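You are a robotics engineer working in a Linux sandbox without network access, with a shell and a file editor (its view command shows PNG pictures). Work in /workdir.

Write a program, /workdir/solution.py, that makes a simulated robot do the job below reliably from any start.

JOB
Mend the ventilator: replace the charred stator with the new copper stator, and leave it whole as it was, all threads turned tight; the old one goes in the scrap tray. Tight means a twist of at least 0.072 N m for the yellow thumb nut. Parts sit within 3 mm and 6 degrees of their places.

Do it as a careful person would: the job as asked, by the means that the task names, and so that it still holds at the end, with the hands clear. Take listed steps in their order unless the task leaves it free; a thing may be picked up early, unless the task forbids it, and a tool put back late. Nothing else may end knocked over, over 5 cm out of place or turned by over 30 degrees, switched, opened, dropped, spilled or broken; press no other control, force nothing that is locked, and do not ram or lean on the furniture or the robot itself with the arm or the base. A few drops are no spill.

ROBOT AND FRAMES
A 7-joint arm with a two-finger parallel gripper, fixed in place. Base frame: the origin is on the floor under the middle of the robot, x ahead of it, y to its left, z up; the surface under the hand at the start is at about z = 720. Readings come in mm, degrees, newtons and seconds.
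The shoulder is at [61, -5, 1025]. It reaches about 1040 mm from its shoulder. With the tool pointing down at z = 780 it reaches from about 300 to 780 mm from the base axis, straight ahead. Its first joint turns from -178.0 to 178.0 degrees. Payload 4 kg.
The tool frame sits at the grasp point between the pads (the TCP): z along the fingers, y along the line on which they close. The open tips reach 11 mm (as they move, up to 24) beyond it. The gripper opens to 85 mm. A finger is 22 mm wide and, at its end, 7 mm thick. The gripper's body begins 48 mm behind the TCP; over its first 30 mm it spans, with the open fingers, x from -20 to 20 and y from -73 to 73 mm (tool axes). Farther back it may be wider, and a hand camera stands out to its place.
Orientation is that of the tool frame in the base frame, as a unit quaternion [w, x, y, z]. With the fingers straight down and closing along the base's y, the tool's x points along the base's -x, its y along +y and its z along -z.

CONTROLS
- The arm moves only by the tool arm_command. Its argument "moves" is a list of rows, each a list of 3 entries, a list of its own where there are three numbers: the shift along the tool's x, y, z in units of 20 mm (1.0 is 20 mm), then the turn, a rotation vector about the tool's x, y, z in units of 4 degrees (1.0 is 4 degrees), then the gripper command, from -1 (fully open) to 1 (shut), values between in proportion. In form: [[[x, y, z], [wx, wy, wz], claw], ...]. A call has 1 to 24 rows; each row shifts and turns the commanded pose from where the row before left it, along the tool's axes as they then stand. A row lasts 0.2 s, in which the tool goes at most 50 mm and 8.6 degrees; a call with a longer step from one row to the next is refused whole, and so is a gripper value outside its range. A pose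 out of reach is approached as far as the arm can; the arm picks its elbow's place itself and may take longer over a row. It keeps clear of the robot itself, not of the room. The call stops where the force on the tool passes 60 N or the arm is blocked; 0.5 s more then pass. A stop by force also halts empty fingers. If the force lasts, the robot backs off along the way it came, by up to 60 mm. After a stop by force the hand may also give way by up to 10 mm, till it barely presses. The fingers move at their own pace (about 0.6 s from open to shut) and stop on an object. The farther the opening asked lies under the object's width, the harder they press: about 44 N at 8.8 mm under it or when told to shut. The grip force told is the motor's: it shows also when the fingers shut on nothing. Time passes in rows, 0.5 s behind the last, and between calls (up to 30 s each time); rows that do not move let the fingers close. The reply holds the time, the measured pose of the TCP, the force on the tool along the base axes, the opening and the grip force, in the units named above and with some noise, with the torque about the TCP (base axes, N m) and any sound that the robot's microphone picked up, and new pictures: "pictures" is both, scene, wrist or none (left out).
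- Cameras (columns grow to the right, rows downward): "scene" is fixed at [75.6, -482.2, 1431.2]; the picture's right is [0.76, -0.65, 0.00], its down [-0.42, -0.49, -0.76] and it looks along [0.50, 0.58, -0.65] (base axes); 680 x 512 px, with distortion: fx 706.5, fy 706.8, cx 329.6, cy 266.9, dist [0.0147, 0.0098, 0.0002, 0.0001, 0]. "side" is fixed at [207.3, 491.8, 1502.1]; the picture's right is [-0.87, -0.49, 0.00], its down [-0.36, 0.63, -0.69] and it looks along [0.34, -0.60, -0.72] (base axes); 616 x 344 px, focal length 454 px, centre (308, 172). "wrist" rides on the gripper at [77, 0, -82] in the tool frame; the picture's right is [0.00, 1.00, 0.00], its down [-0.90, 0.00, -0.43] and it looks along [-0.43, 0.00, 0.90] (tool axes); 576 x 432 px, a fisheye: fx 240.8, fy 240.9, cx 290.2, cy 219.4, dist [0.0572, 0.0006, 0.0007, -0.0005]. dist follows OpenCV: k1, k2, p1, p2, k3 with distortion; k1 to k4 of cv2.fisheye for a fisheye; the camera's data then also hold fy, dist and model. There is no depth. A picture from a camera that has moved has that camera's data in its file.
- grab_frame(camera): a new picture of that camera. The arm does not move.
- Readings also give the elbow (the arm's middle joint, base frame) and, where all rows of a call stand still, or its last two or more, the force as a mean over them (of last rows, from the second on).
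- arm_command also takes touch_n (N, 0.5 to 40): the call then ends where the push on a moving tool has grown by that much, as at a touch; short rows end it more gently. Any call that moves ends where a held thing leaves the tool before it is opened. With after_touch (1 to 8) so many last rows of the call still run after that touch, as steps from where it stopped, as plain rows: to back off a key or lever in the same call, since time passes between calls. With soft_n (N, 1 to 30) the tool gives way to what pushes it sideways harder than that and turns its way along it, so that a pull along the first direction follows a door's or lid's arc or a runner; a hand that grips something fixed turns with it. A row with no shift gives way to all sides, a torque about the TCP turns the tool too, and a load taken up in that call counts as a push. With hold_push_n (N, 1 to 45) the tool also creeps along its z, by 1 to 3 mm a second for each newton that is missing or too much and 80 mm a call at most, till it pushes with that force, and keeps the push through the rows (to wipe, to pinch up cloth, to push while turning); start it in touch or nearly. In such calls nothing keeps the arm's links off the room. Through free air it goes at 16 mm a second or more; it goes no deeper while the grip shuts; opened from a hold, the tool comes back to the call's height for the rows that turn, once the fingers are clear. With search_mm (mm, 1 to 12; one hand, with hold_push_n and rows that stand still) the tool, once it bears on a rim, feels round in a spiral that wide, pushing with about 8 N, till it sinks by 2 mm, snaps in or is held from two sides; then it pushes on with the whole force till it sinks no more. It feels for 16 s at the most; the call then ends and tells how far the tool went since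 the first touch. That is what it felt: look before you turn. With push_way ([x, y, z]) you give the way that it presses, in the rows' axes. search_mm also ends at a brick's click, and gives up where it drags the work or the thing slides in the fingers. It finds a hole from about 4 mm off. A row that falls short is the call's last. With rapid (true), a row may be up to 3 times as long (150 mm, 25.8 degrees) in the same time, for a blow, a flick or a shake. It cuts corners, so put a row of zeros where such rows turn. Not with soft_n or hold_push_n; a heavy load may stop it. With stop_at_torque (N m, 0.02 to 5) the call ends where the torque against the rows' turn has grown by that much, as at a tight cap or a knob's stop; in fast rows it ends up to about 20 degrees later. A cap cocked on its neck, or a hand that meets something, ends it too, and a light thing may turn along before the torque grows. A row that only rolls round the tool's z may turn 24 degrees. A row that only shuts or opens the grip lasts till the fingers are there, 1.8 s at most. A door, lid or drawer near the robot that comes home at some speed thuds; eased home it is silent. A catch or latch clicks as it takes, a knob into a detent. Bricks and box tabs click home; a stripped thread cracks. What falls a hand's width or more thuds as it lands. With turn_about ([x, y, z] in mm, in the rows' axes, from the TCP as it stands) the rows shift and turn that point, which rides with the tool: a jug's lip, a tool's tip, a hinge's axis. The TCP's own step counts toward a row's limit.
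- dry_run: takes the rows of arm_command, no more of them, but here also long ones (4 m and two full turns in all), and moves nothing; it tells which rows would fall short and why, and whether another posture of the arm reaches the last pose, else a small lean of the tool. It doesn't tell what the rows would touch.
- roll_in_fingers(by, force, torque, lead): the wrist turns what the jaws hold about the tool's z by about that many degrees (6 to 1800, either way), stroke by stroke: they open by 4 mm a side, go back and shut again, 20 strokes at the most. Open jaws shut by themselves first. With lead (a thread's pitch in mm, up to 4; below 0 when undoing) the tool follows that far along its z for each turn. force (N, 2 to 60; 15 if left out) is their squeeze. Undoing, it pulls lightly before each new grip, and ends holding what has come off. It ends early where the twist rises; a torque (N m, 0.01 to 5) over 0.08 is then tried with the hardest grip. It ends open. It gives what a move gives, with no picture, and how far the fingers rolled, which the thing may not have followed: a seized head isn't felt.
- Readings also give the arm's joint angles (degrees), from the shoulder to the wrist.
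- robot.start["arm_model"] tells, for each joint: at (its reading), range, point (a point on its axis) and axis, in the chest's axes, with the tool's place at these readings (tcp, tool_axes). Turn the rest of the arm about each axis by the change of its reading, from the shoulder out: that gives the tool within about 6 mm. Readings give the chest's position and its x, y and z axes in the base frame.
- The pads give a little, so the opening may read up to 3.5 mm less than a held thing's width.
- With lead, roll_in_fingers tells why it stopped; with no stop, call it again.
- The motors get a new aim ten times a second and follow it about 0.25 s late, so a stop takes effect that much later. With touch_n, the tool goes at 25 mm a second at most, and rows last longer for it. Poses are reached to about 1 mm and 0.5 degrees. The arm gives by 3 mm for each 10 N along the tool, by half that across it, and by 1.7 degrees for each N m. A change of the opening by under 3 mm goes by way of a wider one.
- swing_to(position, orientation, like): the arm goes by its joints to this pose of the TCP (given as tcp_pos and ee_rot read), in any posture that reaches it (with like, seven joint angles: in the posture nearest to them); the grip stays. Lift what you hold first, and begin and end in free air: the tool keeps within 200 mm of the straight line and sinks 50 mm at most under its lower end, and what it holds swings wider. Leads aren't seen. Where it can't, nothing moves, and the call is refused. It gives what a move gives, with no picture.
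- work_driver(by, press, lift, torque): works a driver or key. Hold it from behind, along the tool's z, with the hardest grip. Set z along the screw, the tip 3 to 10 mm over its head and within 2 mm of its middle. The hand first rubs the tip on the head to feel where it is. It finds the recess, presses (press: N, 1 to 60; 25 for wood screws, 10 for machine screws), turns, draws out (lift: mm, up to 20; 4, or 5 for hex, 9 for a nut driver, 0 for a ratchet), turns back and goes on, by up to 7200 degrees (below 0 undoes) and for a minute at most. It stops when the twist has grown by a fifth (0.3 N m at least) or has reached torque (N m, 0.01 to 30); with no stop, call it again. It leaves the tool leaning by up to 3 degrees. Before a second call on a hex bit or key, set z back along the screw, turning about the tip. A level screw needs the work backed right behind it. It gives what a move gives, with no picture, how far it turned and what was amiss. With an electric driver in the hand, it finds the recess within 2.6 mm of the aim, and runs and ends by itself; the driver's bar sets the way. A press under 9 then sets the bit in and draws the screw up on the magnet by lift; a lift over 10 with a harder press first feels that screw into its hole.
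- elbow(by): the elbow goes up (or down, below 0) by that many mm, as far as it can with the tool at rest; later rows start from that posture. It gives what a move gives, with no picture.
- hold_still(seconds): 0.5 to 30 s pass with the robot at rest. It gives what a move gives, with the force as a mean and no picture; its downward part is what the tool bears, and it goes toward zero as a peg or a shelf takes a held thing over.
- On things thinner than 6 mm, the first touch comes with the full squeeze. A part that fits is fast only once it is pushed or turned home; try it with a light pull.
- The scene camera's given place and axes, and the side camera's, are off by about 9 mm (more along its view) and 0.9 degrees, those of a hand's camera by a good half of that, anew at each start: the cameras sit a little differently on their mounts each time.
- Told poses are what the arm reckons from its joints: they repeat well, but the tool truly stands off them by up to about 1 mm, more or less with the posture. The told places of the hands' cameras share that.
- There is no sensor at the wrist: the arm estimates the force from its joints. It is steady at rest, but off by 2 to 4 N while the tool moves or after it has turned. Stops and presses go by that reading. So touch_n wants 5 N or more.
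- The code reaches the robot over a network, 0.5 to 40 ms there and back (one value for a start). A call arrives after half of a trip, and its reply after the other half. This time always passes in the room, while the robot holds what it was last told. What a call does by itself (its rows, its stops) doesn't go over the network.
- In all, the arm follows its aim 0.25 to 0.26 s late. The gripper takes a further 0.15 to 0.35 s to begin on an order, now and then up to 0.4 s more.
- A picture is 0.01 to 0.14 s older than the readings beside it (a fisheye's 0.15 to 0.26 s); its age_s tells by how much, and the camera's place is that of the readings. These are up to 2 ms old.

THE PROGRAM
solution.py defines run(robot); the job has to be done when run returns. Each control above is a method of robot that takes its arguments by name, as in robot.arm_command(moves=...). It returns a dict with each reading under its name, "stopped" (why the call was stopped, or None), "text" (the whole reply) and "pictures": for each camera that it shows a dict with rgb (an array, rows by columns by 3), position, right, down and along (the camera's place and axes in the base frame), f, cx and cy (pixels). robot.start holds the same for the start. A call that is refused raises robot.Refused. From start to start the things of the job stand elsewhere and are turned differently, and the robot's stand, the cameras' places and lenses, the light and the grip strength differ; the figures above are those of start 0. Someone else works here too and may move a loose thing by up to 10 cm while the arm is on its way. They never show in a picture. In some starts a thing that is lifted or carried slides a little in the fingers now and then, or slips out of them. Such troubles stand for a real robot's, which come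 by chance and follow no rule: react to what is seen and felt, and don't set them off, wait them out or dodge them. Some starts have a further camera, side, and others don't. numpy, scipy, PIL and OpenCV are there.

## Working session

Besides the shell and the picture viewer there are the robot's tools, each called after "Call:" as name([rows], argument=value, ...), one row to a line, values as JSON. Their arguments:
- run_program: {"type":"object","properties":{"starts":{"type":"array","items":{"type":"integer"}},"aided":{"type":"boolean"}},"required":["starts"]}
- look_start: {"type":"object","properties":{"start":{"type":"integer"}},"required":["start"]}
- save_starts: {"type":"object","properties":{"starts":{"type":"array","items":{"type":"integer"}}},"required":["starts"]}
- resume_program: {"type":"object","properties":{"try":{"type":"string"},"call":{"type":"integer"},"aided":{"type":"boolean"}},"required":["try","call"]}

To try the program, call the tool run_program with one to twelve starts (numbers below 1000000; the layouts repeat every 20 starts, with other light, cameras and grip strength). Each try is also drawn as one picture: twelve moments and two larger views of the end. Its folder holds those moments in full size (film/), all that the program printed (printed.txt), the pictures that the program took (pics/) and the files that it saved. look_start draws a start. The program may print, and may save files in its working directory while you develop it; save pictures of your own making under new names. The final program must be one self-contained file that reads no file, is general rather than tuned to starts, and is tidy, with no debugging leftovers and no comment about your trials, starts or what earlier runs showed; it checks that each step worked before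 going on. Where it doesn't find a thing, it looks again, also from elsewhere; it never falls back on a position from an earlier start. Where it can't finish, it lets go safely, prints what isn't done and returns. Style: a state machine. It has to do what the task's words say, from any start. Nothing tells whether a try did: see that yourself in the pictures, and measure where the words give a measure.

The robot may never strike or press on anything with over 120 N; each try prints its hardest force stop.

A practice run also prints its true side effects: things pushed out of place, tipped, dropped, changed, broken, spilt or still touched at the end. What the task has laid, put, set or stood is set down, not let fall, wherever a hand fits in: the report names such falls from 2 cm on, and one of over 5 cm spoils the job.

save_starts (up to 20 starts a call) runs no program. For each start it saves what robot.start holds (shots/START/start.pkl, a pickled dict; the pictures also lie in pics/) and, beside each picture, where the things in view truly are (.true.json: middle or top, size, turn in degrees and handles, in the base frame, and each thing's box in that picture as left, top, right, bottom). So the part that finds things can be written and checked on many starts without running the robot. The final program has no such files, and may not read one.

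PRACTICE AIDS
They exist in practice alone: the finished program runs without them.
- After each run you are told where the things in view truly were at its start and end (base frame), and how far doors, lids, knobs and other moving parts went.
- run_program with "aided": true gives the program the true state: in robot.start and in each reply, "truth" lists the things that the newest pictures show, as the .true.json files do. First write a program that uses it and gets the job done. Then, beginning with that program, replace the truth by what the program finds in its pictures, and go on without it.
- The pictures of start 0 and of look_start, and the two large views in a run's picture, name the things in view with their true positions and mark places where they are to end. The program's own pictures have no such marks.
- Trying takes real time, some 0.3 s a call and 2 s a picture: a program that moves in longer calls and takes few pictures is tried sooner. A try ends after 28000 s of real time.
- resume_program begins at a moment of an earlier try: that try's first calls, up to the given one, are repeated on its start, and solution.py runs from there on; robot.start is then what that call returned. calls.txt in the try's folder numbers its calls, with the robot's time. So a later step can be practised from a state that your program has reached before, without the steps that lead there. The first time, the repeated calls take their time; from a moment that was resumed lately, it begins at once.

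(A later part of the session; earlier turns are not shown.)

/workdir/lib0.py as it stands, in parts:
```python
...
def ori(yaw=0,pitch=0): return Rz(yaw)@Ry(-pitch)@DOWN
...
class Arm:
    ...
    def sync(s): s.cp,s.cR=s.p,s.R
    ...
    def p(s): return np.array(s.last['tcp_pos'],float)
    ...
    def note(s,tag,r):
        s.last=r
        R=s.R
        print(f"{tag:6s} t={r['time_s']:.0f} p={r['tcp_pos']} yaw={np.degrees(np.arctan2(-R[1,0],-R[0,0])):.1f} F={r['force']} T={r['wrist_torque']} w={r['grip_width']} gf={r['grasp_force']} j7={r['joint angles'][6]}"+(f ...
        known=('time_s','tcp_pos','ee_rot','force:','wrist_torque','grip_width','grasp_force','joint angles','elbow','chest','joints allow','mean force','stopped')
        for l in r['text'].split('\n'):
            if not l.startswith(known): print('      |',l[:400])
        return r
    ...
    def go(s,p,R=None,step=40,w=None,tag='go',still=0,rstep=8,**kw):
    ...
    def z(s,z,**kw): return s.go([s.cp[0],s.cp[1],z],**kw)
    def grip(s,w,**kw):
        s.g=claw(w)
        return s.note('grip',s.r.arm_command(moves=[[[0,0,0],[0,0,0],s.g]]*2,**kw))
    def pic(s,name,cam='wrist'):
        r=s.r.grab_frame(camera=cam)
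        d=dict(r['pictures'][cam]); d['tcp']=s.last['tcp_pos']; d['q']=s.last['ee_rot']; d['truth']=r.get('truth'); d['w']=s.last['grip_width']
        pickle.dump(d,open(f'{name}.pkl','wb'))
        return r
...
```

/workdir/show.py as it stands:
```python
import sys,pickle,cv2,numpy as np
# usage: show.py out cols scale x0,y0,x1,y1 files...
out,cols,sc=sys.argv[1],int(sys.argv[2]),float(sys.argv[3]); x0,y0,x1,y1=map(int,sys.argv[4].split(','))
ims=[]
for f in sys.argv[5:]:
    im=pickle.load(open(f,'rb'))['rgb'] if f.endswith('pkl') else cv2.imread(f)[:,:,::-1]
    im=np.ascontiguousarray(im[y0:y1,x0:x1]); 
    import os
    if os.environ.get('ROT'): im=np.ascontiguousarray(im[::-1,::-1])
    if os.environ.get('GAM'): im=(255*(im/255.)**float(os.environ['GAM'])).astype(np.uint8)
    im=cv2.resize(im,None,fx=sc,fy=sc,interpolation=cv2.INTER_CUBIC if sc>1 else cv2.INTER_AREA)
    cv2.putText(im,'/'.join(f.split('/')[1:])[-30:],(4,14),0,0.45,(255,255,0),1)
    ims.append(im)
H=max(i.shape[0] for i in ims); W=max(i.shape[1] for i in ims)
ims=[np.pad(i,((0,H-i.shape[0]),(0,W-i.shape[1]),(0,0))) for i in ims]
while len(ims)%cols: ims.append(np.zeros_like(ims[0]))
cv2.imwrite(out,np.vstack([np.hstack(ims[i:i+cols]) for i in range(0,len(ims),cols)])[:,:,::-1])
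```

Call:
resume_program(try="014_start0", call=257, aided=true)

```text
start 0: the program ran to its end; ended at 635 s after 124 calls; force stops 1, the hardest at 71 N; side effects: cf stator is still touched; picture: runs/016_start0/film.png
truly, at the start (base frame, mm): copper stator middle [581.0, 241.0, 739.0], turned -89.0 degrees; small rotor middle [500.0, 15.0, 799.0], turned -90.0 degrees; bearing bridge middle [500.0, 15.0, 801.0], turned -90.0 degrees; brown oil collar middle [500.0, 15.0, 818.0], turned -90.0 degrees; blue impeller middle [500.0, 4.0, 835.0], turned -90.0 degrees; yellow thumb nut middle [477.0, 38.0, 799.0], turned -90.0 degrees; white nose cap middle [500.0, 15.0, 857.0], turned -90.0 degrees; charred stator middle [500.0, 15.0, 777.0], turned -90.0 degrees; scrap top [640.0, -215.0, 724.0], turned -90.0 degrees; scrap tray middle [640.0, -215.0, 734.0], turned -90.0 degrees
truly, at the end (base frame, mm): copper stator middle [500.0, 15.0, 894.0], turned -90.0 degrees; small rotor middle [464.0, -162.0, 735.0], turned -81.0 degrees; bearing bridge middle [491.0, -157.0, 733.0], turned -81.0 degrees; brown oil collar middle [381.0, -55.0, 724.0], turned -90.0 degrees; blue impeller middle [380.0, 125.0, 731.0], turned -90.0 degrees; yellow thumb nut middle [347.0, 29.0, 727.0], turned -23.0 degrees; yellow thumb nut middle [353.0, -18.0, 727.0], turned -112.0 degrees; white nose cap middle [380.0, -105.0, 730.0], turned -90.0 degrees; charred stator middle [500.0, 15.0, 777.0], turned -90.0 degrees; scrap top [640.0, -215.0, 724.0], turned -90.0 degrees; rotor rest middle [620.0, 145.0, 731.0], turned -90.0 degrees; scrap tray middle [640.0, -215.0, 734.0], turned -90.0 degrees; ventilator leaflet middle [814.0, 15.0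, 853.0], turned -90.0 degrees
  rel copper [-1.  -0.1 13.4] [500.0, 16.0, 846.0] -90.0 0
stator (0, 0, 0) -> [ 7.000e-01 -7.000e-01  8.283e+02] F [0.6, -0.4, -2.6] w 58.1
stator (1, 0, 0) -> [8.000e-01 4.000e-01 8.284e+02] F [-0.1, 0.3, -2.9] w 58.1
stator (0, 1.5, 0) -> [1.000e-01 1.200e+00 8.283e+02] F [0.3, -0.2, -1.4] w 58.1
stator (2, 0, 0) -> [1.400e+00 4.000e-01 8.285e+02] F [-1.0, 0.6, -2.4] w 58.1
stator (0, 0, 2) -> [ 1.000e-01 -5.000e-01  8.284e+02] F [-0.8, 0.5, -3.6] w 58.1
stator (0, 0, 4) -> [2.000e-01 2.000e-01 8.283e+02] F [-1.4, -0.6, -2.3] w 58.1
stator (-3, 0, 0) -> [-2.600e+00  4.000e-01  8.284e+02] F [-0.5, 0.3, -3.3] w 58.1
  rel copper [-0.7  0.2 13.2] [497.0, 16.0, 835.0] -90.0 0
  rel copper [-0.6 -0.5 64.7] [500.0, 15.0, 815.0] -90.0 0
  rel rotor [176.8  35.2 180.9] [464.0, -162.0, 735.0] -81.0 90
  rel rotor [-130.6 -119.9  183.4] [620.0, 145.0, 731.0] -90.0 0
rotor (0, 0, 0) -> [ 6.000e-01 -5.000e-01  8.427e+02] F [0.9, 1.1, -0.5] w 0.0
rotor (1, 0, 0) -> [1.400e+00 1.000e-01 8.433e+02] F [-1.3, -1.1, 0.8] w 0.0
rotor (0, 1.5, 0) -> [7.000e-01 1.400e+00 8.434e+02] F [0.9, 0.7, 0.6] w 0.0
rotor (2, 0, 0) -> [ 2.300e+00 -2.000e-01  8.434e+02] F [-0.4, -0.9, -0.5] w 0.0
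rotor (-3, 0, 0) -> [-2.800e+00  2.000e-01  8.435e+02] F [-0.4, -0.7, -0.8] w 0.0
  rel rotor [176.3  32.7 156.9] [464.0, -162.0, 735.0] -81.0 90
  rel rotor [-131.1 -122.5  159.4] [620.0, 145.0, 731.0] -90.0 0
  rel rotor [176.2  35.5 166.2] [464.0, -162.0, 735.0] -81.0 90
  rel rotor [-131.  -120.   168.2] [620.0, 145.0, 731.0] -90.0 0
  rel bridge [ 91.3 -19.4  77.8] [491.0, -157.0, 733.0] -81.0 89
  rel bridge [114.5 128.3 172.4] [491.0, -157.0, 733.0] -81.0 89
bridge (0, 0, 0) -> [3.000e-01 0.000e+00 8.189e+02] F [-0.3, -0.5, -1.1] w 0.0
bridge (1, 0, 0) -> [ 1.100e+00 -3.000e-01  8.187e+02] F [-0.1, -0.7, 2.3] w 0.0
bridge (0, 1.5, 0) -> [5.000e-01 1.100e+00 8.182e+02] F [0.0, -0.1, 2.6] w 0.0
bridge (2, 0, 0) -> [ 2.300e+00 -7.000e-01  8.188e+02] F [-0.9, -0.2, 3.4] w 0.0
bridge (0, 0, 2) -> [1.000e-01 2.000e-01 8.183e+02] F [0.3, -0.4, 1.6] w 0.0
bridge (0, 0, 4) -> [ 1.000e-01 -2.000e-01  8.189e+02] F [0.6, -0.2, -0.6] w 0.0
bridge (-3, 0, 0) -> [-2.400e+00 -4.000e-01  8.383e+02] F [0.3, -0.6, -1.1] w 0.0
  rel bridge [116.  126.  158.2] [491.0, -157.0, 733.0] -81.0 89
  rel bridge [115.  127.8 164.9] [491.0, -157.0, 733.0] -81.0 89
```

View /workdir/runs/016_start0/film.png

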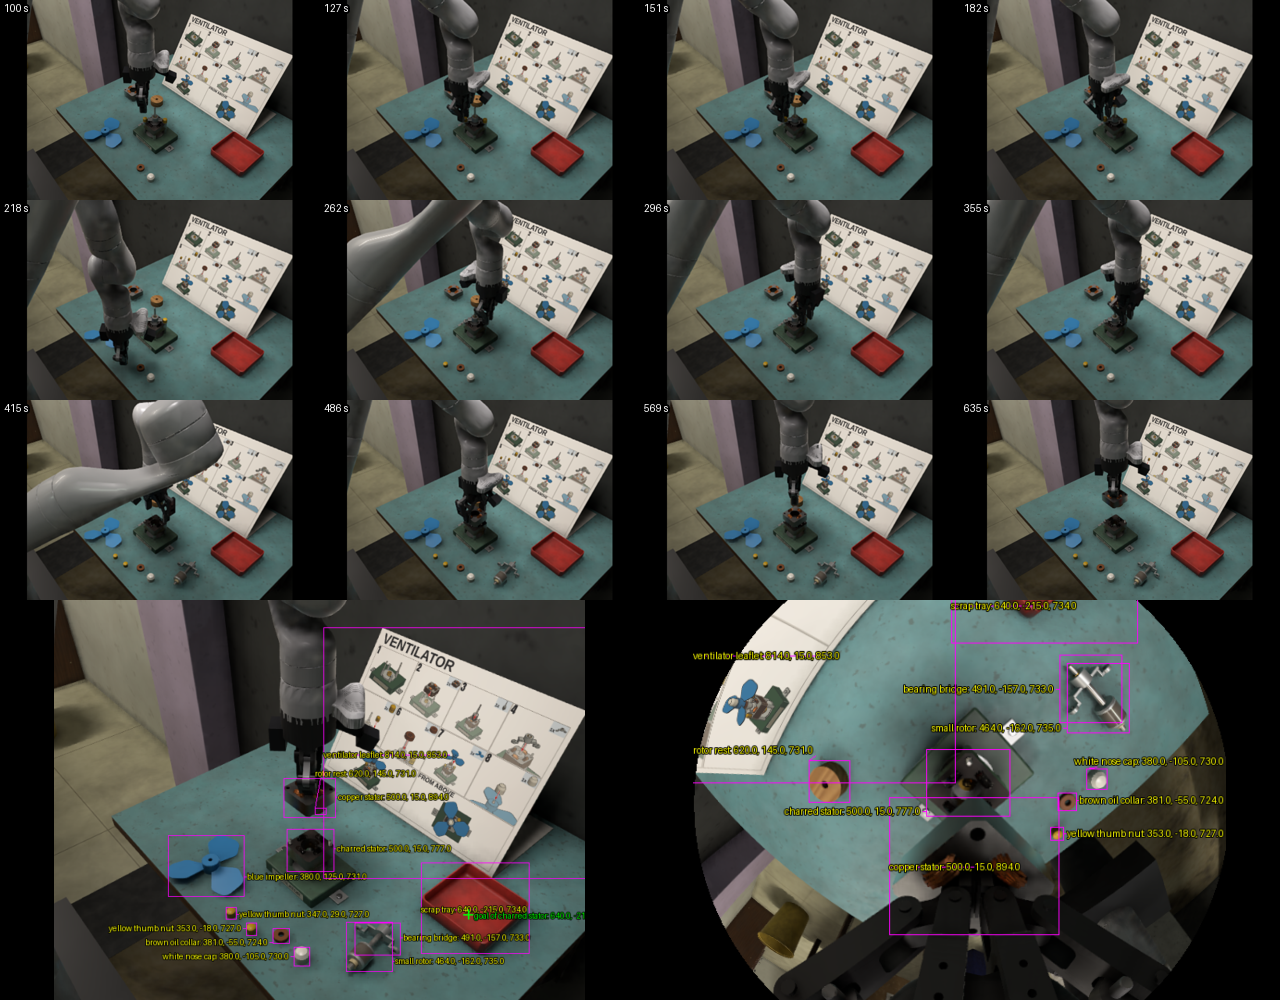

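```bash
cd /workdir; head -30 runs/016_start0/detail.txt | cut -c1-190; sed -n '195,262p' runs/016_start0/calls.txt | cut -c1-150 | awk 'NR%3==0'; echo; sed -n '195,262p' runs/014_start0/calls.txt | cut -c1-150 | awk 'NR%3==0'
```

```text
swing  t=450 p=[500.1, 15.4, 950.2] yaw=90.2 F=[7.1, -0.6, -1.2] T=[0.23, 0.86, -0.18] w=85.0 gf=0.1 j7=-87.1
      | stops so far: 1, the hardest at 71 N
go     t=452 p=[582.0, 240.3, 849.9] yaw=91.0 F=[6.1, -0.8, -1.4] T=[0.29, 0.8, -0.04] w=85.0 gf=0.1 j7=-108.5
      | stops so far: 1, the hardest at 71 N
go     t=453 p=[582.5, 240.5, 751.8] yaw=91.0 F=[5.4, 0.0, 0.2] T=[0.16, 0.74, -0.01] w=85.0 gf=0.1 j7=-107.3
      | stops so far: 1, the hardest at 71 N
grip   t=455 p=[582.0, 240.5, 752.2] yaw=91.0 F=[5.3, -1.0, 0.3] T=[0.4, 0.64, -0.12] w=58.1 gf=43.6 j7=-107.3
      | stops so far: 1, the hardest at 71 N
go     t=457 p=[581.8, 239.7, 860.0] yaw=91.0 F=[6.7, -0.6, -4.0] T=[0.38, 0.87, -0.01] w=58.1 gf=43.7 j7=-108.0
      | stops so far: 1, the hardest at 71 N
go     t=459 p=[499.8, 14.9, 859.5] yaw=89.7 F=[6.7, -0.5, -4.9] T=[0.31, 0.71, -0.07] w=58.1 gf=44.0 j7=-85.9
      | stops so far: 1, the hardest at 71 N
go     t=461 p=[500.2, 15.1, 847.3] yaw=89.7 F=[5.7, -0.8, -3.7] T=[0.08, 0.61, 0.19] w=58.1 gf=43.7 j7=-85.6
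      | stops so far: 1, the hardest at 71 N
go     t=461 p=[500.9, 14.2, 841.8] yaw=89.7 F=[5.6, -0.2, -3.5] T=[0.19, 0.63, 0.1] w=58.1 gf=44.1 j7=-85.4
      | stops so far: 1, the hardest at 71 N
go     t=463 p=[500.7, 14.3, 828.3] yaw=89.7 F=[0.6, -0.4, -2.6] T=[0.09, 0.31, -0.08] w=58.1 gf=44.3 j7=-85.0 STOP=stopped in row 7: the force on the tool changed by as much as was asked; t
      | stops so far: 1, the hardest at 71 N
go     t=464 p=[500.7, 14.3, 847.8] yaw=89.7 F=[-0.2, -0.1, -5.0] T=[-0.01, -0.16, -0.29] w=58.1 gf=44.0 j7=-85.4
      | stops so far: 1, the hardest at 71 N
go     t=465 p=[500.8, 15.0, 848.2] yaw=90.2 F=[-0.3, -0.4, -4.7] T=[0.11, -0.12, -0.35] w=58.1 gf=43.4 j7=-84.6
      | stops so far: 1, the hardest at 71 N
go     t=466 p=[500.5, 15.4, 841.3] yaw=90.2 F=[0.0, -0.5, -4.2] T=[0.16, -0.03, -0.05] w=58.1 gf=43.4 j7=-84.4
      | stops so far: 1, the hardest at 71 N
go     t=468 p=[500.8, 15.4, 828.4] yaw=90.2 F=[-0.1, 0.3, -2.9] T=[-0.25, 0.14, 0.03] w=58.1 gf=43.0 j7=-84.1 STOP=stopped in row 7: the force on the tool changed by as much as was asked; t
      | stops so far: 1, the hardest at 71 N
go     t=469 p=[500.9, 15.1, 847.4] yaw=90.2 F=[-0.2, 1.0, -5.5] T=[-0.08, -0.05, -0.13] w=58.1 gf=43.3 j7=-84.4
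      | stops so far: 1, the hardest at 71 N
go     t=470 p=[499.9, 16.3, 847.9] yaw=90.2 F=[-0.5, 0.5, -5.3] T=[-0.08, 0.0, -0.1] w=58.1 gf=43.4 j7=-84.6
      | stops so far: 1, the hardest at 71 N
197 374.9 s arm_command
200 377.9 s arm_command
203 379.8 s grab_frame
206 384.2 s arm_command
209 387.6 s arm_command
212 390.7 s arm_command
215 393.9 s arm_command
218 395.4 s arm_command
221 398.6 s arm_command
224 401.7 s arm_command
227 407.2 s arm_command
230 410.6 s arm_command
233 413.4 s arm_command
236 417.1 s arm_command
239 418.6 s arm_command
242 421.7 s arm_command
245 424.8 s arm_command
248 428.3 s arm_command
251 431.9 s arm_command
254 434.3 s grab_frame
257 438.3 s arm_command
260 452.1 s grab_frame

197 374.9 s arm_command
200 377.9 s arm_command
203 379.8 s grab_frame
206 385.0 s arm_command
209 388.4 s arm_command
212 391.6 s arm_command
215 394.7 s arm_command
218 396.2 s arm_command
221 399.4 s arm_command
224 401.8 s arm_command
227 405.5 s arm_command
230 409.0 s arm_command
233 411.7 s arm_command
236 415.8 s arm_command
239 417.3 s arm_command
242 420.8 s arm_command
245 423.9 s arm_command
248 426.0 s arm_command
251 429.8 s arm_command
254 432.3 s grab_frame
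257 436.3 s arm_command
```

```bash
cd /workdir; ls runs/016_start0/pics | grep png | tr '\n' ' '; echo; ls runs/016_start0/pics | grep -v png | head -8; sed -n '200,222p' runs/016_start0/calls.txt; grep -n -A22 "^go     t=37[89]" runs/014_start0/printed.txt | head -30 | cut -c1-200
```

```text
305_wrist.png 310_wrist.png 311_wrist.png 342_wrist.png 347_wrist.png 348_wrist.png 350_wrist.png 355_wrist.png 356_wrist.png 379_wrist.png 384_wrist.png 385_wrist.png 388_wrist.png 389_wrist.png 394_wrist.png 395_wrist.png 426_wrist.png 432_wrist.png 433_wrist.png 
305_wrist.json
310_wrist.json
311_wrist.json
342_wrist.json
347_wrist.json
348_wrist.json
350_wrist.json
355_wrist.json
200 377.9 s arm_command
201 379.0 s arm_command
202 379.8 s arm_command
203 379.8 s grab_frame
204 381.7 s arm_command
205 383.1 s arm_command
206 384.2 s arm_command
207 385.5 s arm_command
208 386.8 s arm_command
209 387.6 s arm_command
210 387.6 s grab_frame
211 388.6 s arm_command
212 390.7 s arm_command
213 390.8 s grab_frame
214 392.5 s arm_command
215 393.9 s arm_command
216 393.9 s grab_frame
217 394.6 s arm_command
218 395.4 s arm_command
219 396.3 s arm_command
220 397.4 s arm_command
221 398.6 s arm_command
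222 399.3 s arm_command
92:go     t=378 p=[500.1, 14.3, 900.3] yaw=-45.3 F=[0.1, 0.6, -1.6] T=[0.01, -0.08, -0.31] w=22.0 gf=43.0 j7=87.5
93:go     t=379 p=[499.9, 14.4, 905.3] yaw=-45.3 F=[0.1, 1.1, -1.6] T=[0.0, 0.0, -0.31] w=22.0 gf=43.4 j7=87.9
94-   TRUE small rotor [500.0, 15.0, 799.0] -89.0 0 [747.0, 852.0]
95-   TRUE bearing bridge [500.0, 14.0, 878.0] -90.0 0 [865.0, 892.0]
96-   TRUE rotor rest [620.0, 145.0, 731.0] -90.0 0 [720.0, 742.0]
97-go     t=382 p=[398.4, -175.4, 904.8] yaw=-0.3 F=[-3.3, 2.4, -0.6] T=[-0.22, -0.3, -0.14] w=22.0 gf=43.6 j7=147.5
98-go     t=383 p=[399.6, -175.7, 774.9] yaw=-0.3 F=[-2.5, 1.2, -1.0] T=[-0.31, -0.5, -0.2] w=22.0 gf=44.1 j7=138.6
99-go     t=385 p=[399.8, -175.4, 760.4] yaw=-0.3 F=[0.0, -0.6, 1.6] T=[0.32, 0.15, 0.39] w=22.0 gf=43.8 j7=137.7 STOP=stopped in row 7: the force on the tool changed by as much as was asked; the comm
100-grip   t=386 p=[399.8, -175.4, 760.4] yaw=-0.3 F=[-0.1, -0.8, 1.3] T=[0.23, 0.14, 0.38] w=39.5 gf=0.1 j7=137.7
101-go     t=388 p=[399.3, -175.5, 819.7] yaw=-0.3 F=[-1.5, 0.6, 0.6] T=[0.04, -0.28, -0.11] w=39.5 gf=0.0 j7=141.8
102-   TRUE bearing bridge [399.0, -176.0, 733.0] -45.0 0 [720.0, 746.0]
103-go     t=389 p=[399.8, -175.3, 900.1] yaw=-0.3 F=[-0.6, 1.0, -0.3] T=[0.14, 0.05, 0.07] w=39.5 gf=0.1 j7=147.3
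104-go     t=392 p=[499.3, 15.8, 900.2] yaw=0.1 F=[-0.3, 0.3, -0.2] T=[0.05, 0.02, 0.03] w=19.6 gf=0.1 j7=127.5
105-go     t=393 p=[499.4, 15.2, 849.7] yaw=0.1 F=[-0.5, 1.0, 1.3] T=[-0.05, -0.02, 0.35] w=19.6 gf=0.0 j7=124.1
106-grip   t=395 p=[499.4, 15.2, 849.8] yaw=0.1 F=[-0.4, 1.0, 1.9] T=[-0.09, 0.03, 0.26] w=5.6 gf=42.2 j7=124.1
107-go     t=396 p=[499.3, 15.2, 852.4] yaw=0.1 F=[-0.4, 0.2, -1.1] T=[0.12, -0.09, 0.02] w=5.6 gf=42.1 j7=124.3
108-go     t=396 p=[499.2, 15.0, 858.8] yaw=0.1 F=[-0.7, 0.4, -2.1] T=[-0.17, -0.1, -0.22] w=5.6 gf=42.6 j7=124.8
109-go     t=397 p=[499.3, 15.1, 880.3] yaw=0.1 F=[-0.3, 0.9, -1.7] T=[-0.15, -0.09, -0.2] w=5.6 gf=42.5 j7=126.2
110-go     t=398 p=[499.4, 15.3, 909.9] yaw=0.1 F=[-0.5, 1.2, -1.9] T=[-0.15, -0.07, 0.04] w=5.6 gf=42.3 j7=128.2
111-go     t=399 p=[499.5, 15.2, 914.9] yaw=0.1 F=[-0.7, 0.8, -2.4] T=[-0.06, -0.01, 0.01] w=5.6 gf=42.0 j7=128.5
112-   TRUE small rotor [500.0, 15.0, 864.0] -89.0 0 [812.0, 917.0]
113-   TRUE rotor rest [620.0, 145.0, 731.0] -90.0 0 [720.0, 742.0]
114-go     t=402 p=[619.2, 145.3, 914.3] yaw=0.1 F=[-1.5, 0.4, -0.9] T=[-0.02, -0.01, 0.0] w=5.6 gf=42.3 j7=130.7
115-go     t=403 p=[619.0, 145.9, 855.0] yaw=0.1 F=[-0.7, 0.5, -0.8] T=[-0.06, 0.05, 0.19] w=5.6 gf=42.7 j7=128.3
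```

```bash
cd /workdir; sed -n '183,200p' runs/014_start0/calls.txt; sed -n 82,93p runs/014_start0/printed.txt | cut -c1-170
```

```text
183 359.7 s grab_frame
184 361.6 s arm_command
185 362.7 s arm_command
186 364.6 s arm_command
187 366.0 s arm_command
188 367.3 s arm_command
189 367.4 s grab_frame
190 368.3 s arm_command
191 370.1 s arm_command
192 370.1 s grab_frame
193 371.9 s arm_command
194 373.2 s arm_command
195 373.2 s grab_frame
196 374.1 s arm_command
197 374.9 s arm_command
198 375.8 s arm_command
199 376.7 s arm_command
200 377.9 s arm_command
grip   t=366 p=[350.4, 24.9, 750.5] yaw=-44.8 F=[1.6, -0.4, -0.3] T=[0.02, 0.06, 0.01] w=23.4 gf=0.0 j7=51.3
go     t=367 p=[350.5, 25.0, 800.2] yaw=-44.8 F=[0.5, 0.4, -1.1] T=[0.15, 0.15, -0.09] w=23.4 gf=0.1 j7=61.8
go     t=368 p=[350.5, 24.5, 880.3] yaw=-44.8 F=[-0.2, 0.1, -0.7] T=[-0.11, -0.13, -0.25] w=23.4 gf=0.0 j7=74.5
go     t=370 p=[500.5, 14.3, 880.0] yaw=-45.3 F=[-0.5, 0.9, -1.8] T=[-0.2, -0.26, -0.09] w=36.4 gf=0.1 j7=86.0
go     t=372 p=[500.0, 14.4, 828.0] yaw=-45.3 F=[0.4, 0.9, -0.1] T=[0.01, 0.0, -0.04] w=36.4 gf=0.1 j7=82.6
grip   t=373 p=[500.0, 14.5, 828.2] yaw=-45.3 F=[0.7, 0.9, 0.2] T=[0.12, 0.03, 0.04] w=22.0 gf=43.9 j7=82.6
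go     t=374 p=[499.8, 14.4, 831.3] yaw=-45.3 F=[0.5, 0.9, -1.5] T=[-0.07, 0.01, -0.1] w=22.0 gf=43.4 j7=82.8
go     t=375 p=[499.7, 14.3, 835.9] yaw=-45.3 F=[0.4, 0.8, -2.2] T=[-0.25, 0.21, -0.28] w=22.0 gf=44.0 j7=83.2
go     t=376 p=[499.7, 14.4, 850.5] yaw=-45.3 F=[0.4, 2.0, -1.3] T=[-0.37, -0.05, -0.19] w=22.0 gf=43.7 j7=83.7
go     t=377 p=[500.0, 13.9, 870.1] yaw=-45.3 F=[-1.1, 0.9, -1.5] T=[-0.17, -0.26, -0.33] w=22.0 gf=44.2 j7=85.3
go     t=378 p=[500.1, 14.3, 900.3] yaw=-45.3 F=[0.1, 0.6, -1.6] T=[0.01, -0.08, -0.31] w=22.0 gf=43.0 j7=87.5
go     t=379 p=[499.9, 14.4, 905.3] yaw=-45.3 F=[0.1, 1.1, -1.6] T=[0.0, 0.0, -0.31] w=22.0 gf=43.4 j7=87.9
```

```bash
cd /workdir; cat > e15.py <<'EOF'
def run(robot):
    import contextlib
    a=Arm(robot); C=np.array([500.,15,0]); log=[]
    def say(*x): log.append(' '.join(str(i) for i in x))
    def get(name):
        r=robot.arm_command(moves=[[[0,0,0],[0,0,0],a.g]],pictures='wrist'); a.last=r
        for t in r['truth']:
            if name==t['name']: return t
    def rel(*names):
        for name in names:
            t=get(name)
            if t: say('  rel',name,np.round(a.R.T@(np.array(t['centre'])-a.p),1),t['centre'],t['yaw'],t['tilt'],'F',a.last['force'])
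    with open('detail.txt','w') as f, contextlib.redirect_stdout(f):
        r=robot.swing_to(position=list(C+[0,0,950]),orientation=[0,0.7071,-0.7071,0],like=[0,20,0,85,0,75,-90]); a.note('swing',r); a.sync()
        R=ori(135)
        for dx,dy,st in [(0,0,10),(0,1,10),(0,2,10),(2,0,10),(0,0,40),(0,-1.5,40)]:
            P=C+R@[dx,dy,0]
            a.go(P+[0,0,870],R,w=36); a.z(828,still=1); a.grip(0); F0=a.last['force']
            a.z(834,step=st); F1=a.last['force']; a.z(850,step=st); say('lift',dx,dy,st,F0,F1); rel('small rotor')
            a.z(822,touch_n=5,step=3); say('  down',a.p[2]); a.grip(36); a.z(870)
        a.go(C+[0,0,870],R,w=36); a.z(828,still=1); a.grip(0); a.z(880,step=10); rel('small rotor','bearing bridge')
    print('\n'.join(log))
EOF
cat lib0.py e15.py > solution.py
```

```text
(no output)
```

Call:
resume_program(try="014_start0", call=190, aided=true)

```text
start 0: the program ran to its end; ended at 448 s after 61 calls; force stops 0; side effects: cf shield is still touched; picture: runs/017_start0/film.png
truly, at the start (base frame, mm): copper stator middle [581.0, 241.0, 739.0], turned -89.0 degrees; small rotor middle [500.0, 15.0, 799.0], turned -90.0 degrees; bearing bridge middle [500.0, 15.0, 801.0], turned -90.0 degrees; brown oil collar middle [500.0, 15.0, 818.0], turned -90.0 degrees; blue impeller middle [500.0, 4.0, 835.0], turned -90.0 degrees; yellow thumb nut middle [477.0, 38.0, 799.0], turned -90.0 degrees; white nose cap middle [500.0, 15.0, 857.0], turned -90.0 degrees; charred stator middle [500.0, 15.0, 777.0], turned -90.0 degrees; scrap top [640.0, -215.0, 724.0], turned -90.0 degrees; scrap tray middle [640.0, -215.0, 734.0], turned -90.0 degrees
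truly, at the end (base frame, mm): copper stator middle [581.0, 241.0, 739.0], turned -89.0 degrees; small rotor middle [500.0, 15.0, 799.0], turned -89.0 degrees; bearing bridge middle [500.0, 16.0, 853.0], turned -90.0 degrees; brown oil collar middle [381.0, -55.0, 724.0], turned -90.0 degrees; blue impeller middle [380.0, 125.0, 731.0], turned -90.0 degrees; yellow thumb nut middle [347.0, 29.0, 727.0], turned -23.0 degrees; yellow thumb nut middle [353.0, -18.0, 727.0], turned -112.0 degrees; white nose cap middle [380.0, -105.0, 730.0], turned -90.0 degrees; charred stator middle [500.0, 15.0, 777.0], turned -90.0 degrees; scrap top [640.0, -215.0, 724.0], turned -90.0 degrees; rotor rest middle [620.0, 145.0, 731.0], turned -90.0 degrees; scrap tray middle [640.0, -215.0, 734.0], turned -90.0 degrees; ventilator leaflet middle [814.0, 15.0, 853.0], turned -90.0 degrees
lift 0 0 10 [5.0, 0.2, -1.3] [4.4, 0.0, -2.6]
  rel small rotor [-0.9  0.2 50.7] [500.0, 15.0, 799.0] -89.0 0 F [4.8, -1.0, -3.2]
  down 827.6
lift 0 1 10 [0.4, 0.1, 1.2] [0.8, -0.2, 0.5]
  rel small rotor [-0.3 -1.5 51.4] [500.0, 15.0, 799.0] -89.0 1 F [-0.4, -0.6, 0.6]
  down 827.9
lift 0 2 10 [0.6, 1.1, -0.4] [0.5, 1.4, -0.4]
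  rel small rotor [ 0.2 -0.9 51.1] [500.0, 14.0, 799.0] -89.0 1 F [0.1, 1.3, -0.4]
  down 828.3
lift 2 0 10 [0.4, -1.0, 0.7] [-0.4, 0.2, -0.1]
  rel small rotor [-1.4 -0.9 50.5] [500.0, 15.0, 799.0] -89.0 0 F [-1.0, -1.0, 0.4]
  down 827.8
lift 0 0 40 [1.2, 1.0, -0.5] [1.5, 1.2, -1.9]
  rel small rotor [ 0.1 -0.3 50.7] [500.0, 15.0, 799.0] -89.0 0 F [0.8, 0.8, -1.2]
  down 827.8
lift 0 -1.5 40 [-0.8, -1.1, -0.1] [0.4, -0.6, -1.2]
  rel small rotor [ 0.2  1.6 51.2] [500.0, 15.0, 799.0] -89.0 1 F [0.8, -1.3, 0.8]
  down 828.0
  rel small rotor [ 0.8  0.7 81.2] [500.0, 15.0, 799.0] -89.0 0 F [-0.4, 0.8, 0.8]
  rel bearing bridge [ 0.2 -0.  27.2] [500.0, 16.0, 853.0] -90.0 0 F [-0.5, 0.9, 0.7]
```

```bash
cd /workdir; tail -2 runs/017_start0/calls.txt; cat > e16.py <<'EOF'
def run(robot):
    import contextlib
    np.set_printoptions(suppress=True)
    a=Arm(robot); C=np.array([500.,15,0]); log=[]
    def say(*x): log.append(' '.join(str(i) for i in x))
    def get(name):
        r=robot.arm_command(moves=[[[0,0,0],[0,0,0],a.g]],pictures='wrist'); a.last=r
        for t in r['truth']:
            if name==t['name']: return t
    def rel(*names):
        for name in names:
            t=get(name)
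            if t: say('  rel',name,np.round(a.R.T@(np.array(t['centre'])-a.p),1),t['centre'],t['yaw'],t['tilt'])
    def trial(name,ztop,zend,yaw,offs,step=3,tn=6):
        for dx,dy,dyaw in offs:
            a.go(C+[dx,dy,ztop+6],ori(yaw+dyaw),still=1); a.z(ztop)
            r=a.z(zend,touch_n=tn,step=step)
            say(name,(dx,dy,dyaw),'->',np.round(a.p-C,1),'w',r['grip_width'])
            a.z(ztop+6,step=10)
    with open('detail.txt','w') as f, contextlib.redirect_stdout(f):
        a.z(890)
        trial('bridge',884,820,135,[(0,0,0),(1,0,0),(0,1.5,0),(2,0,0),(0,0,2),(0,0,4),(-3,0,0)])
        rel('bearing bridge','small rotor')
        a.z(900); a.go(C+[-100,-190,900],ori(180)); a.z(775); a.z(750,touch_n=5,step=3); a.grip(40); a.z(900)
        a.go(C+[0,0,900],ori(90),w=20); a.z(850,still=1); a.grip(0); a.z(915,step=20); rel('small rotor')
        trial('rotor',900,843,90,[(0,0,0),(1,0,0),(0,1.5,0),(2,0,0),(-3,0,0)])
        rel('small rotor'); a.z(915)
        for dx in (2,3,0):
            a.go(C+[120+dx,130,915 if dx==2 else 865]); a.z(856); a.z(825,touch_n=5,step=3); say('rest',dx,a.p); 
            if dx: a.z(865)
        a.grip(24); a.z(880); rel('small rotor')
        a.go(C+[0,0,880],w=76); a.z(792,still=1); a.grip(0); a.z(850,step=20); rel('charred stator')
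        a.go(C+[140,-230,850]); a.z(775); a.z(745,touch_n=6,step=3); a.grip(72); a.z(850); rel('charred stator')
        a.go(C+[0,0,880],w=85,still=2); a.pic('base')
        a.go([581,241,880],ori(91),w=85,still=2); a.pic('cs0'); a.z(752); a.grip(0); a.z(860); a.go(C+[0,0,860],ori(90),still=2); a.pic('cs1'); rel('copper stator')
        trial('stator',836,785,90,[(0,0,0),(1,0,0),(0,1.5,0),(2,0,0),(0,0,2),(0,0,4),(-3,0,0)])
        rel('copper stator')
    print('\n'.join(log))
EOF
cat lib0.py e16.py > solution.py
```

```text
250 447.0 s arm_command
251 447.8 s arm_command
```

Call:
resume_program(try="017_start0", call=251, aided=true)

```text
start 0: the program ran to its end; ended at 639 s after 128 calls; force stops 0; side effects: cf stator is still touched; picture: runs/018_start0/film.png
truly, at the start (base frame, mm): copper stator middle [581.0, 241.0, 739.0], turned -89.0 degrees; small rotor middle [500.0, 15.0, 799.0], turned -90.0 degrees; bearing bridge middle [500.0, 15.0, 801.0], turned -90.0 degrees; brown oil collar middle [500.0, 15.0, 818.0], turned -90.0 degrees; blue impeller middle [500.0, 4.0, 835.0], turned -90.0 degrees; yellow thumb nut middle [477.0, 38.0, 799.0], turned -90.0 degrees; white nose cap middle [500.0, 15.0, 857.0], turned -90.0 degrees; charred stator middle [500.0, 15.0, 777.0], turned -90.0 degrees; scrap top [640.0, -215.0, 724.0], turned -90.0 degrees; scrap tray middle [640.0, -215.0, 734.0], turned -90.0 degrees
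truly, at the end (base frame, mm): copper stator middle [497.0, 15.0, 829.0], turned -90.0 degrees; small rotor middle [621.0, 145.0, 785.0], turned -87.0 degrees; bearing bridge middle [400.0, -175.0, 733.0], turned -45.0 degrees; brown oil collar middle [381.0, -55.0, 724.0], turned -90.0 degrees; blue impeller middle [380.0, 125.0, 731.0], turned -90.0 degrees; yellow thumb nut middle [347.0, 29.0, 727.0], turned -23.0 degrees; yellow thumb nut middle [353.0, -18.0, 727.0], turned -112.0 degrees; white nose cap middle [380.0, -105.0, 730.0], turned -90.0 degrees; charred stator middle [638.0, -216.0, 743.0], turned -90.0 degrees; scrap top [640.0, -215.0, 724.0], turned -90.0 degrees; rotor rest middle [621.0, 145.0, 731.0], turned -90.0 degrees; scrap tray middle [640.0, -215.0, 734.0], turned -90.0 degrees; ventilator leaflet middle [814.0, 15.0, 853.0], turned -90.0 degrees
bridge (0, 0, 0) -> [  0.1  -0.6 828.5] w 22.0
bridge (1, 0, 0) -> [  0.4   0.2 828.5] w 22.0
bridge (0, 1.5, 0) -> [  0.1   0.8 828.5] w 22.0
bridge (2, 0, 0) -> [  2.6   0.4 880.7] w 22.0
bridge (0, 0, 2) -> [ -0.3   0.1 839.9] w 22.0
bridge (0, 0, 4) -> [  1.    0.4 840.3] w 22.0
bridge (-3, 0, 0) -> [ -3.1  -0.6 840.9] w 22.0
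  rel bearing bridge [ 0.2  0.4 27.2] [496.0, 14.0, 863.0] -90.0 0
  rel small rotor [ 2.4 -3.2 91.2] [500.0, 15.0, 799.0] -88.0 0
  rel small rotor [-0.6 -0.5 50.9] [500.0, 15.0, 864.0] -88.0 0
rotor (0, 0, 0) -> [ -0.3  -0.4 850.2] w 5.6
rotor (1, 0, 0) -> [  0.4  -0.5 850.5] w 5.6
rotor (0, 1.5, 0) -> [  0.3   1.4 850.3] w 5.6
rotor (2, 0, 0) -> [  1.9   0.3 857.8] w 5.6
rotor (-3, 0, 0) -> [ -2.   -0.1 850.1] w 5.6
  rel small rotor [ 0.  -0.3 50.7] [498.0, 15.0, 855.0] -88.0 1
rest 2 [622.  144.1 845.4]
rest 3 [623.4 144.7 845.2]
rest 0 [620.1 145.1 836.2]
  rel small rotor [ 0.3  0.2 95.4] [621.0, 145.0, 785.0] -87.0 0
  rel charred stator [ 0.6 -0.1 16.2] [499.0, 15.0, 834.0] -90.0 0
  rel charred stator [  0.5   0.8 106.9] [638.0, -216.0, 743.0] -90.0 0
  rel copper stator [-0.1 -0.1 13.2] [500.0, 15.0, 846.0] -90.0 0
stator (0, 0, 0) -> [  0.3  -0.4 790.2] w 58.1
stator (1, 0, 0) -> [  0.3   0.  823.4] w 58.1
stator (0, 1.5, 0) -> [  0.9   1.8 825. ] w 58.1
stator (2, 0, 0) -> [  1.9   0.3 824.7] w 58.1
stator (0, 0, 2) -> [ -0.2  -0.8 789.9] w 58.1
stator (0, 0, 4) -> [  0.1   0.5 824.5] w 58.1
stator (-3, 0, 0) -> [ -2.5  -0.3 824.6] w 58.1
  rel copper stator [-0.3 -0.2 13. ] [497.0, 15.0, 829.0] -90.0 0
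```

```bash
cd /workdir; tail -1 runs/018_start0/calls.txt; cat > hdr.py <<'EOF'
import contextlib
np.set_printoptions(suppress=True)
class X:
    def __init__(s,robot): s.a=Arm(robot); s.r=robot; s.log=[]; s.C=np.array([500.,15,0])
    def say(s,*x): s.log.append(' '.join(str(i) for i in x))
    def get(s,name):
        r=s.r.arm_command(moves=[[[0,0,0],[0,0,0],s.a.g]],pictures='wrist'); s.a.last=r
        return [t for t in r['truth'] if name==t['name']]
    def rel(s,*names):
        a=s.a
        for name in names:
            for t in s.get(name): s.say('  rel',name,np.round(a.R.T@(np.array(t['centre'])-a.p),1),t['centre'],t['yaw'],t['tilt'])
    def search(s,mm=4,push=8):
        a=s.a; t0=a.last['time_s']
        r=s.r.arm_command(moves=[[[0,0,0],[0,0,0],a.g]]*2,hold_push_n=push,search_mm=mm); a.note('srch',r); a.sync()
        known=('time_s','tcp_pos','ee_rot','force:','wrist_torque','grip_width','grasp_force','joint angles','elbow','chest','joints allow','mean force','stops so')
        s.say('   srch',round(r['time_s']-t0,1),np.round(a.p-s.C,1),r['force'],[l[:170] for l in r['text'].split('\n') if not l.startswith(known)])
    def trial(s,name,ztop,zend,yaw,offs,mm=4,push=8):
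        a=s.a; C=s.C
        for dx,dy,dyaw in offs:
            a.go(C+[dx,dy,ztop+6],ori(yaw+dyaw),still=1)
            r=a.z(zend,touch_n=6,step=3)
            s.say(name,(dx,dy,dyaw),'->',np.round(a.p-C,1),'w',r['grip_width'])
            if a.p[2]>zend+10: s.search(mm,push)
            a.z(ztop+6,step=10)
EOF
cat > e17.py <<'EOF'
def run(robot):
    x=X(robot); a=x.a; C=x.C
    with open('detail.txt','w') as f, contextlib.redirect_stdout(f):
        x.trial('stator',830,785,90,[(2,0,0),(0,1.5,0),(-3,0,0),(1.5,0,2),(0,0,4)])
        x.rel('copper stator')
        a.go(C+[0,0,836],ori(90)); a.z(785,touch_n=6,step=3); x.say(a.p)
        if a.p[2]>795: x.search()
        a.grip(76); a.z(880,still=2); x.rel('copper stator'); a.pic('cs2')
        a.go(C+[121,130,880],w=20,still=2); a.pic('r0'); a.z(836); a.grip(0); a.z(915,step=15); a.go(C+[0,0,915],still=2); x.rel('small rotor'); a.pic('r1')
        x.trial('rotor',890,843,90,[(2,0,0),(0,2.5,0),(4,0,0)])
        x.rel('small rotor')
        a.go(C+[0,0,890]); a.z(843,touch_n=6,step=3); x.say(a.p)
        if a.p[2]>853: x.search()
        a.grip(20); a.z(900,still=2); x.rel('small rotor'); a.pic('r2')
        a.go([400,-175,900],ori(180),w=36); a.z(810,still=2); a.pic('b0'); a.z(760.5); a.grip(0); a.z(905); a.go(C+[0,0,905],ori(135),still=2); x.rel('bearing bridge'); a.pic('b1')
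        x.trial('bridge',884,820,135,[(2.5,0,0),(0,0,2),(0,0,-2),(-3,0,0)])
        x.rel('bearing bridge','small rotor')
    print('\n'.join(x.log))
EOF
cat lib0.py hdr.py e17.py > solution.py
```

```text
379 638.5 s arm_command
```

Call:
resume_program(try="018_start0", call=379, aided=true)

```text
start 0: the program ran to its end; ended at 912 s after 82 calls; force stops 0; side effects: cf shield is still touched; picture: runs/019_start0/film.png
truly, at the start (base frame, mm): copper stator middle [581.0, 241.0, 739.0], turned -89.0 degrees; small rotor middle [500.0, 15.0, 799.0], turned -90.0 degrees; bearing bridge middle [500.0, 15.0, 801.0], turned -90.0 degrees; brown oil collar middle [500.0, 15.0, 818.0], turned -90.0 degrees; blue impeller middle [500.0, 4.0, 835.0], turned -90.0 degrees; yellow thumb nut middle [477.0, 38.0, 799.0], turned -90.0 degrees; white nose cap middle [500.0, 15.0, 857.0], turned -90.0 degrees; charred stator middle [500.0, 15.0, 777.0], turned -90.0 degrees; scrap top [640.0, -215.0, 724.0], turned -90.0 degrees; scrap tray middle [640.0, -215.0, 734.0], turned -90.0 degrees
truly, at the end (base frame, mm): copper stator middle [500.0, 15.0, 777.0], turned -90.0 degrees; small rotor middle [500.0, 15.0, 799.0], turned -63.0 degrees; bearing bridge middle [501.0, 10.0, 863.0], turned -89.0 degrees; brown oil collar middle [381.0, -55.0, 724.0], turned -90.0 degrees; blue impeller middle [380.0, 125.0, 731.0], turned -90.0 degrees; yellow thumb nut middle [347.0, 29.0, 727.0], turned -23.0 degrees; yellow thumb nut middle [353.0, -18.0, 727.0], turned -112.0 degrees; white nose cap middle [380.0, -105.0, 730.0], turned -90.0 degrees; charred stator middle [638.0, -216.0, 743.0], turned -90.0 degrees; scrap top [640.0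, -215.0, 724.0], turned -90.0 degrees; rotor rest middle [619.0, 145.0, 731.0], turned -90.0 degrees; scrap tray middle [640.0, -215.0, 734.0], turned -90.0 degrees; ventilator leaflet middle [814.0, 15.0, 853.0], turned -90.0 degrees
anded pose is now the measured one']
stator (-3, 0, 0) -> [ -2.3  -0.1 831.7] w 58.1
   srch 4.2 [ -0.7   0.1 797.3] [-0.5, -0.8, -0.7] ['the tool went since the first touch: [1.5, -0.1, -34.4]', 'stopped in row 2: it sank and bears again, or is held from two sides; the commanded pose is now the measured one']
stator (1.5, 0, 2) -> [  1.5  -0.1 831.6] w 58.1
   srch 18.7 [ -0.1  -0.5 797.3] [-1.0, 1.3, -2.1] ['the tool went since the first touch: [-1.9, -0.4, -34.4]', 'stopped in row 2: it sank and bears again, or is held from two sides; the commanded pose is now the measured one']
stator (0, 0, 4) -> [  0.4  -0.3 831.6] w 58.1
   srch 11.0 [  2.7 -12.9 831.4] [1.8, 1.9, 2.4] ['the tool went since the first touch: [2.3, -12.8, -0.2]']
  rel copper stator [ 0.  -0.8 20. ] [502.0, 2.0, 813.0] -82.0 1
[499.1  14.4 797.6]
   srch 17.1 [ -0.2  -0.2 797.6] [-0.7, -2.4, 6.3] ['the tool went since the first touch: [0.7, 0.5, 0.2]']
  rel copper stator [ 1.8 -2.5 99.5] [500.0, 15.0, 777.0] -90.0 0
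  rel small rotor [ 0.7 -0.3 48.4] [499.0, 16.0, 863.0] -86.0 1
rotor (2, 0, 0) -> [  1.3   1.3 847.6] w 5.6
rotor (0, 2.5, 0) -> [ -0.2   2.1 854.2] w 5.6
   srch 17.5 [  2.7   2.5 847.7] [-8.2, 0.7, 6.9] ['the tool went since the first touch: [2.5, 0.3, 0.1]']
rotor (4, 0, 0) -> [  5.7  -1.  881.8] w 5.6
   srch 17.1 [  5.6  -0.9 881.4] [-1.1, 0.5, 6.8] ['the tool went since the first touch: [-0.1, 0.1, -0.4]']
  rel small rotor [ 0.9 -0.4 48.5] [506.0, 12.0, 844.0] -75.0 1
[498.   14.8 855. ]
   srch 17.7 [ -3.6  -0.9 847.8] [2.5, -0.4, 6.0] ['the tool went since the first touch: [-2.4, -0.6, 0.1]']
  rel small rotor [-0.9 -4.4 96.7] [500.0, 15.0, 799.0] -69.0 0
  rel bearing bridge [ 8.1 -0.2 23.3] [502.0, 10.0, 877.0] -90.0 1
bridge (2.5, 0, 0) -> [  0.4   0.6 877.1] w 22.0
   srch 17.2 [ -0.7   1.2 877.3] [0.6, -0.3, 5.6] ['the tool went since the first touch: [-1.0, 0.5, 0.0]']
bridge (0, 0, 2) -> [ -0.6  -0.5 877.2] w 22.0
   srch 17.2 [  0.7   0.9 877. ] [-1.9, 0.7, 8.5] ['the tool went since the first touch: [1.0, 0.6, -0.1]']
bridge (0, 0, -2) -> [ -0.7   0.2 877. ] w 22.0
   srch 17.2 [ -1.2   0.2 877. ] [1.4, -0.7, 8.3] ['the tool went since the first touch: [-1.3, 0.1, 0.0]']
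bridge (-3, 0, 0) -> [ -3.4  -0.1 877.2] w 22.0
   srch 17.1 [ -3.5   0.6 877. ] [0.3, -2.1, 7.7] ['the tool went since the first touch: [-1.2, 0.7, 0.0]']
  rel bearing bridge [ 8.1  0.2 22.7] [501.0, 10.0, 863.0] -89.0 1
  rel small rotor [ 4.3 -2.6 86.7] [500.0, 15.0, 799.0] -63.0 0
```

```bash
cd /workdir; head -12 runs/019_start0/printed.txt | cut -c1-250; grep -v "^      |" runs/019_start0/detail.txt | grep -n -B12 -A2 "p=\[500.., 1[45].., 90[45]" | tail -24 | cut -c1-200;  GAM=0.7 python3 show.py v/a.png 3 1.7 150,130,420,400 runs/019_start0/{b0,b1,r0,r1,r2,cs2}.pkl
```

```text
stator (2, 0, 0) -> [  1.9  -0.1 832. ] w 58.1
   srch 7.1 [  0.   -0.8 797.4] [0.6, -0.5, -2.8] ['the tool went since the first touch: [-2.0, -0.4, -34.5]', 'stopped in row 2: it sank and bears again, or is held from two sides; the commanded pose is now the measured one']
stator (0, 1.5, 0) -> [  0.3   2.  832. ] w 58.1
   srch 7.3 [ -0.9  -0.6 797.6] [0.2, 1.4, -3.0] ['the tool went since the first touch: [-1.5, -2.6, -34.5]', 'stopped in row 2: it sank and bears again, or is held from two sides; the commanded pose is now the measured one']
stator (-3, 0, 0) -> [ -2.3  -0.1 831.7] w 58.1
   srch 4.2 [ -0.7   0.1 797.3] [-0.5, -0.8, -0.7] ['the tool went since the first touch: [1.5, -0.1, -34.4]', 'stopped in row 2: it sank and bears again, or is held from two sides; the commanded pose is now the measured one']
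stator (1.5, 0, 2) -> [  1.5  -0.1 831.6] w 58.1
   srch 18.7 [ -0.1  -0.5 797.3] [-1.0, 1.3, -2.1] ['the tool went since the first touch: [-1.9, -0.4, -34.4]', 'stopped in row 2: it sank and bears again, or is held from two sides; the commanded pose is now the measured one']
stator (0, 0, 4) -> [  0.4  -0.3 831.6] w 58.1
   srch 11.0 [  2.7 -12.9 831.4] [1.8, 1.9, 2.4] ['the tool went since the first touch: [2.3, -12.8, -0.2]']
  rel copper stator [ 0.  -0.8 20. ] [502.0, 2.0, 813.0] -82.0 1
[499.1  14.4 797.6]
```

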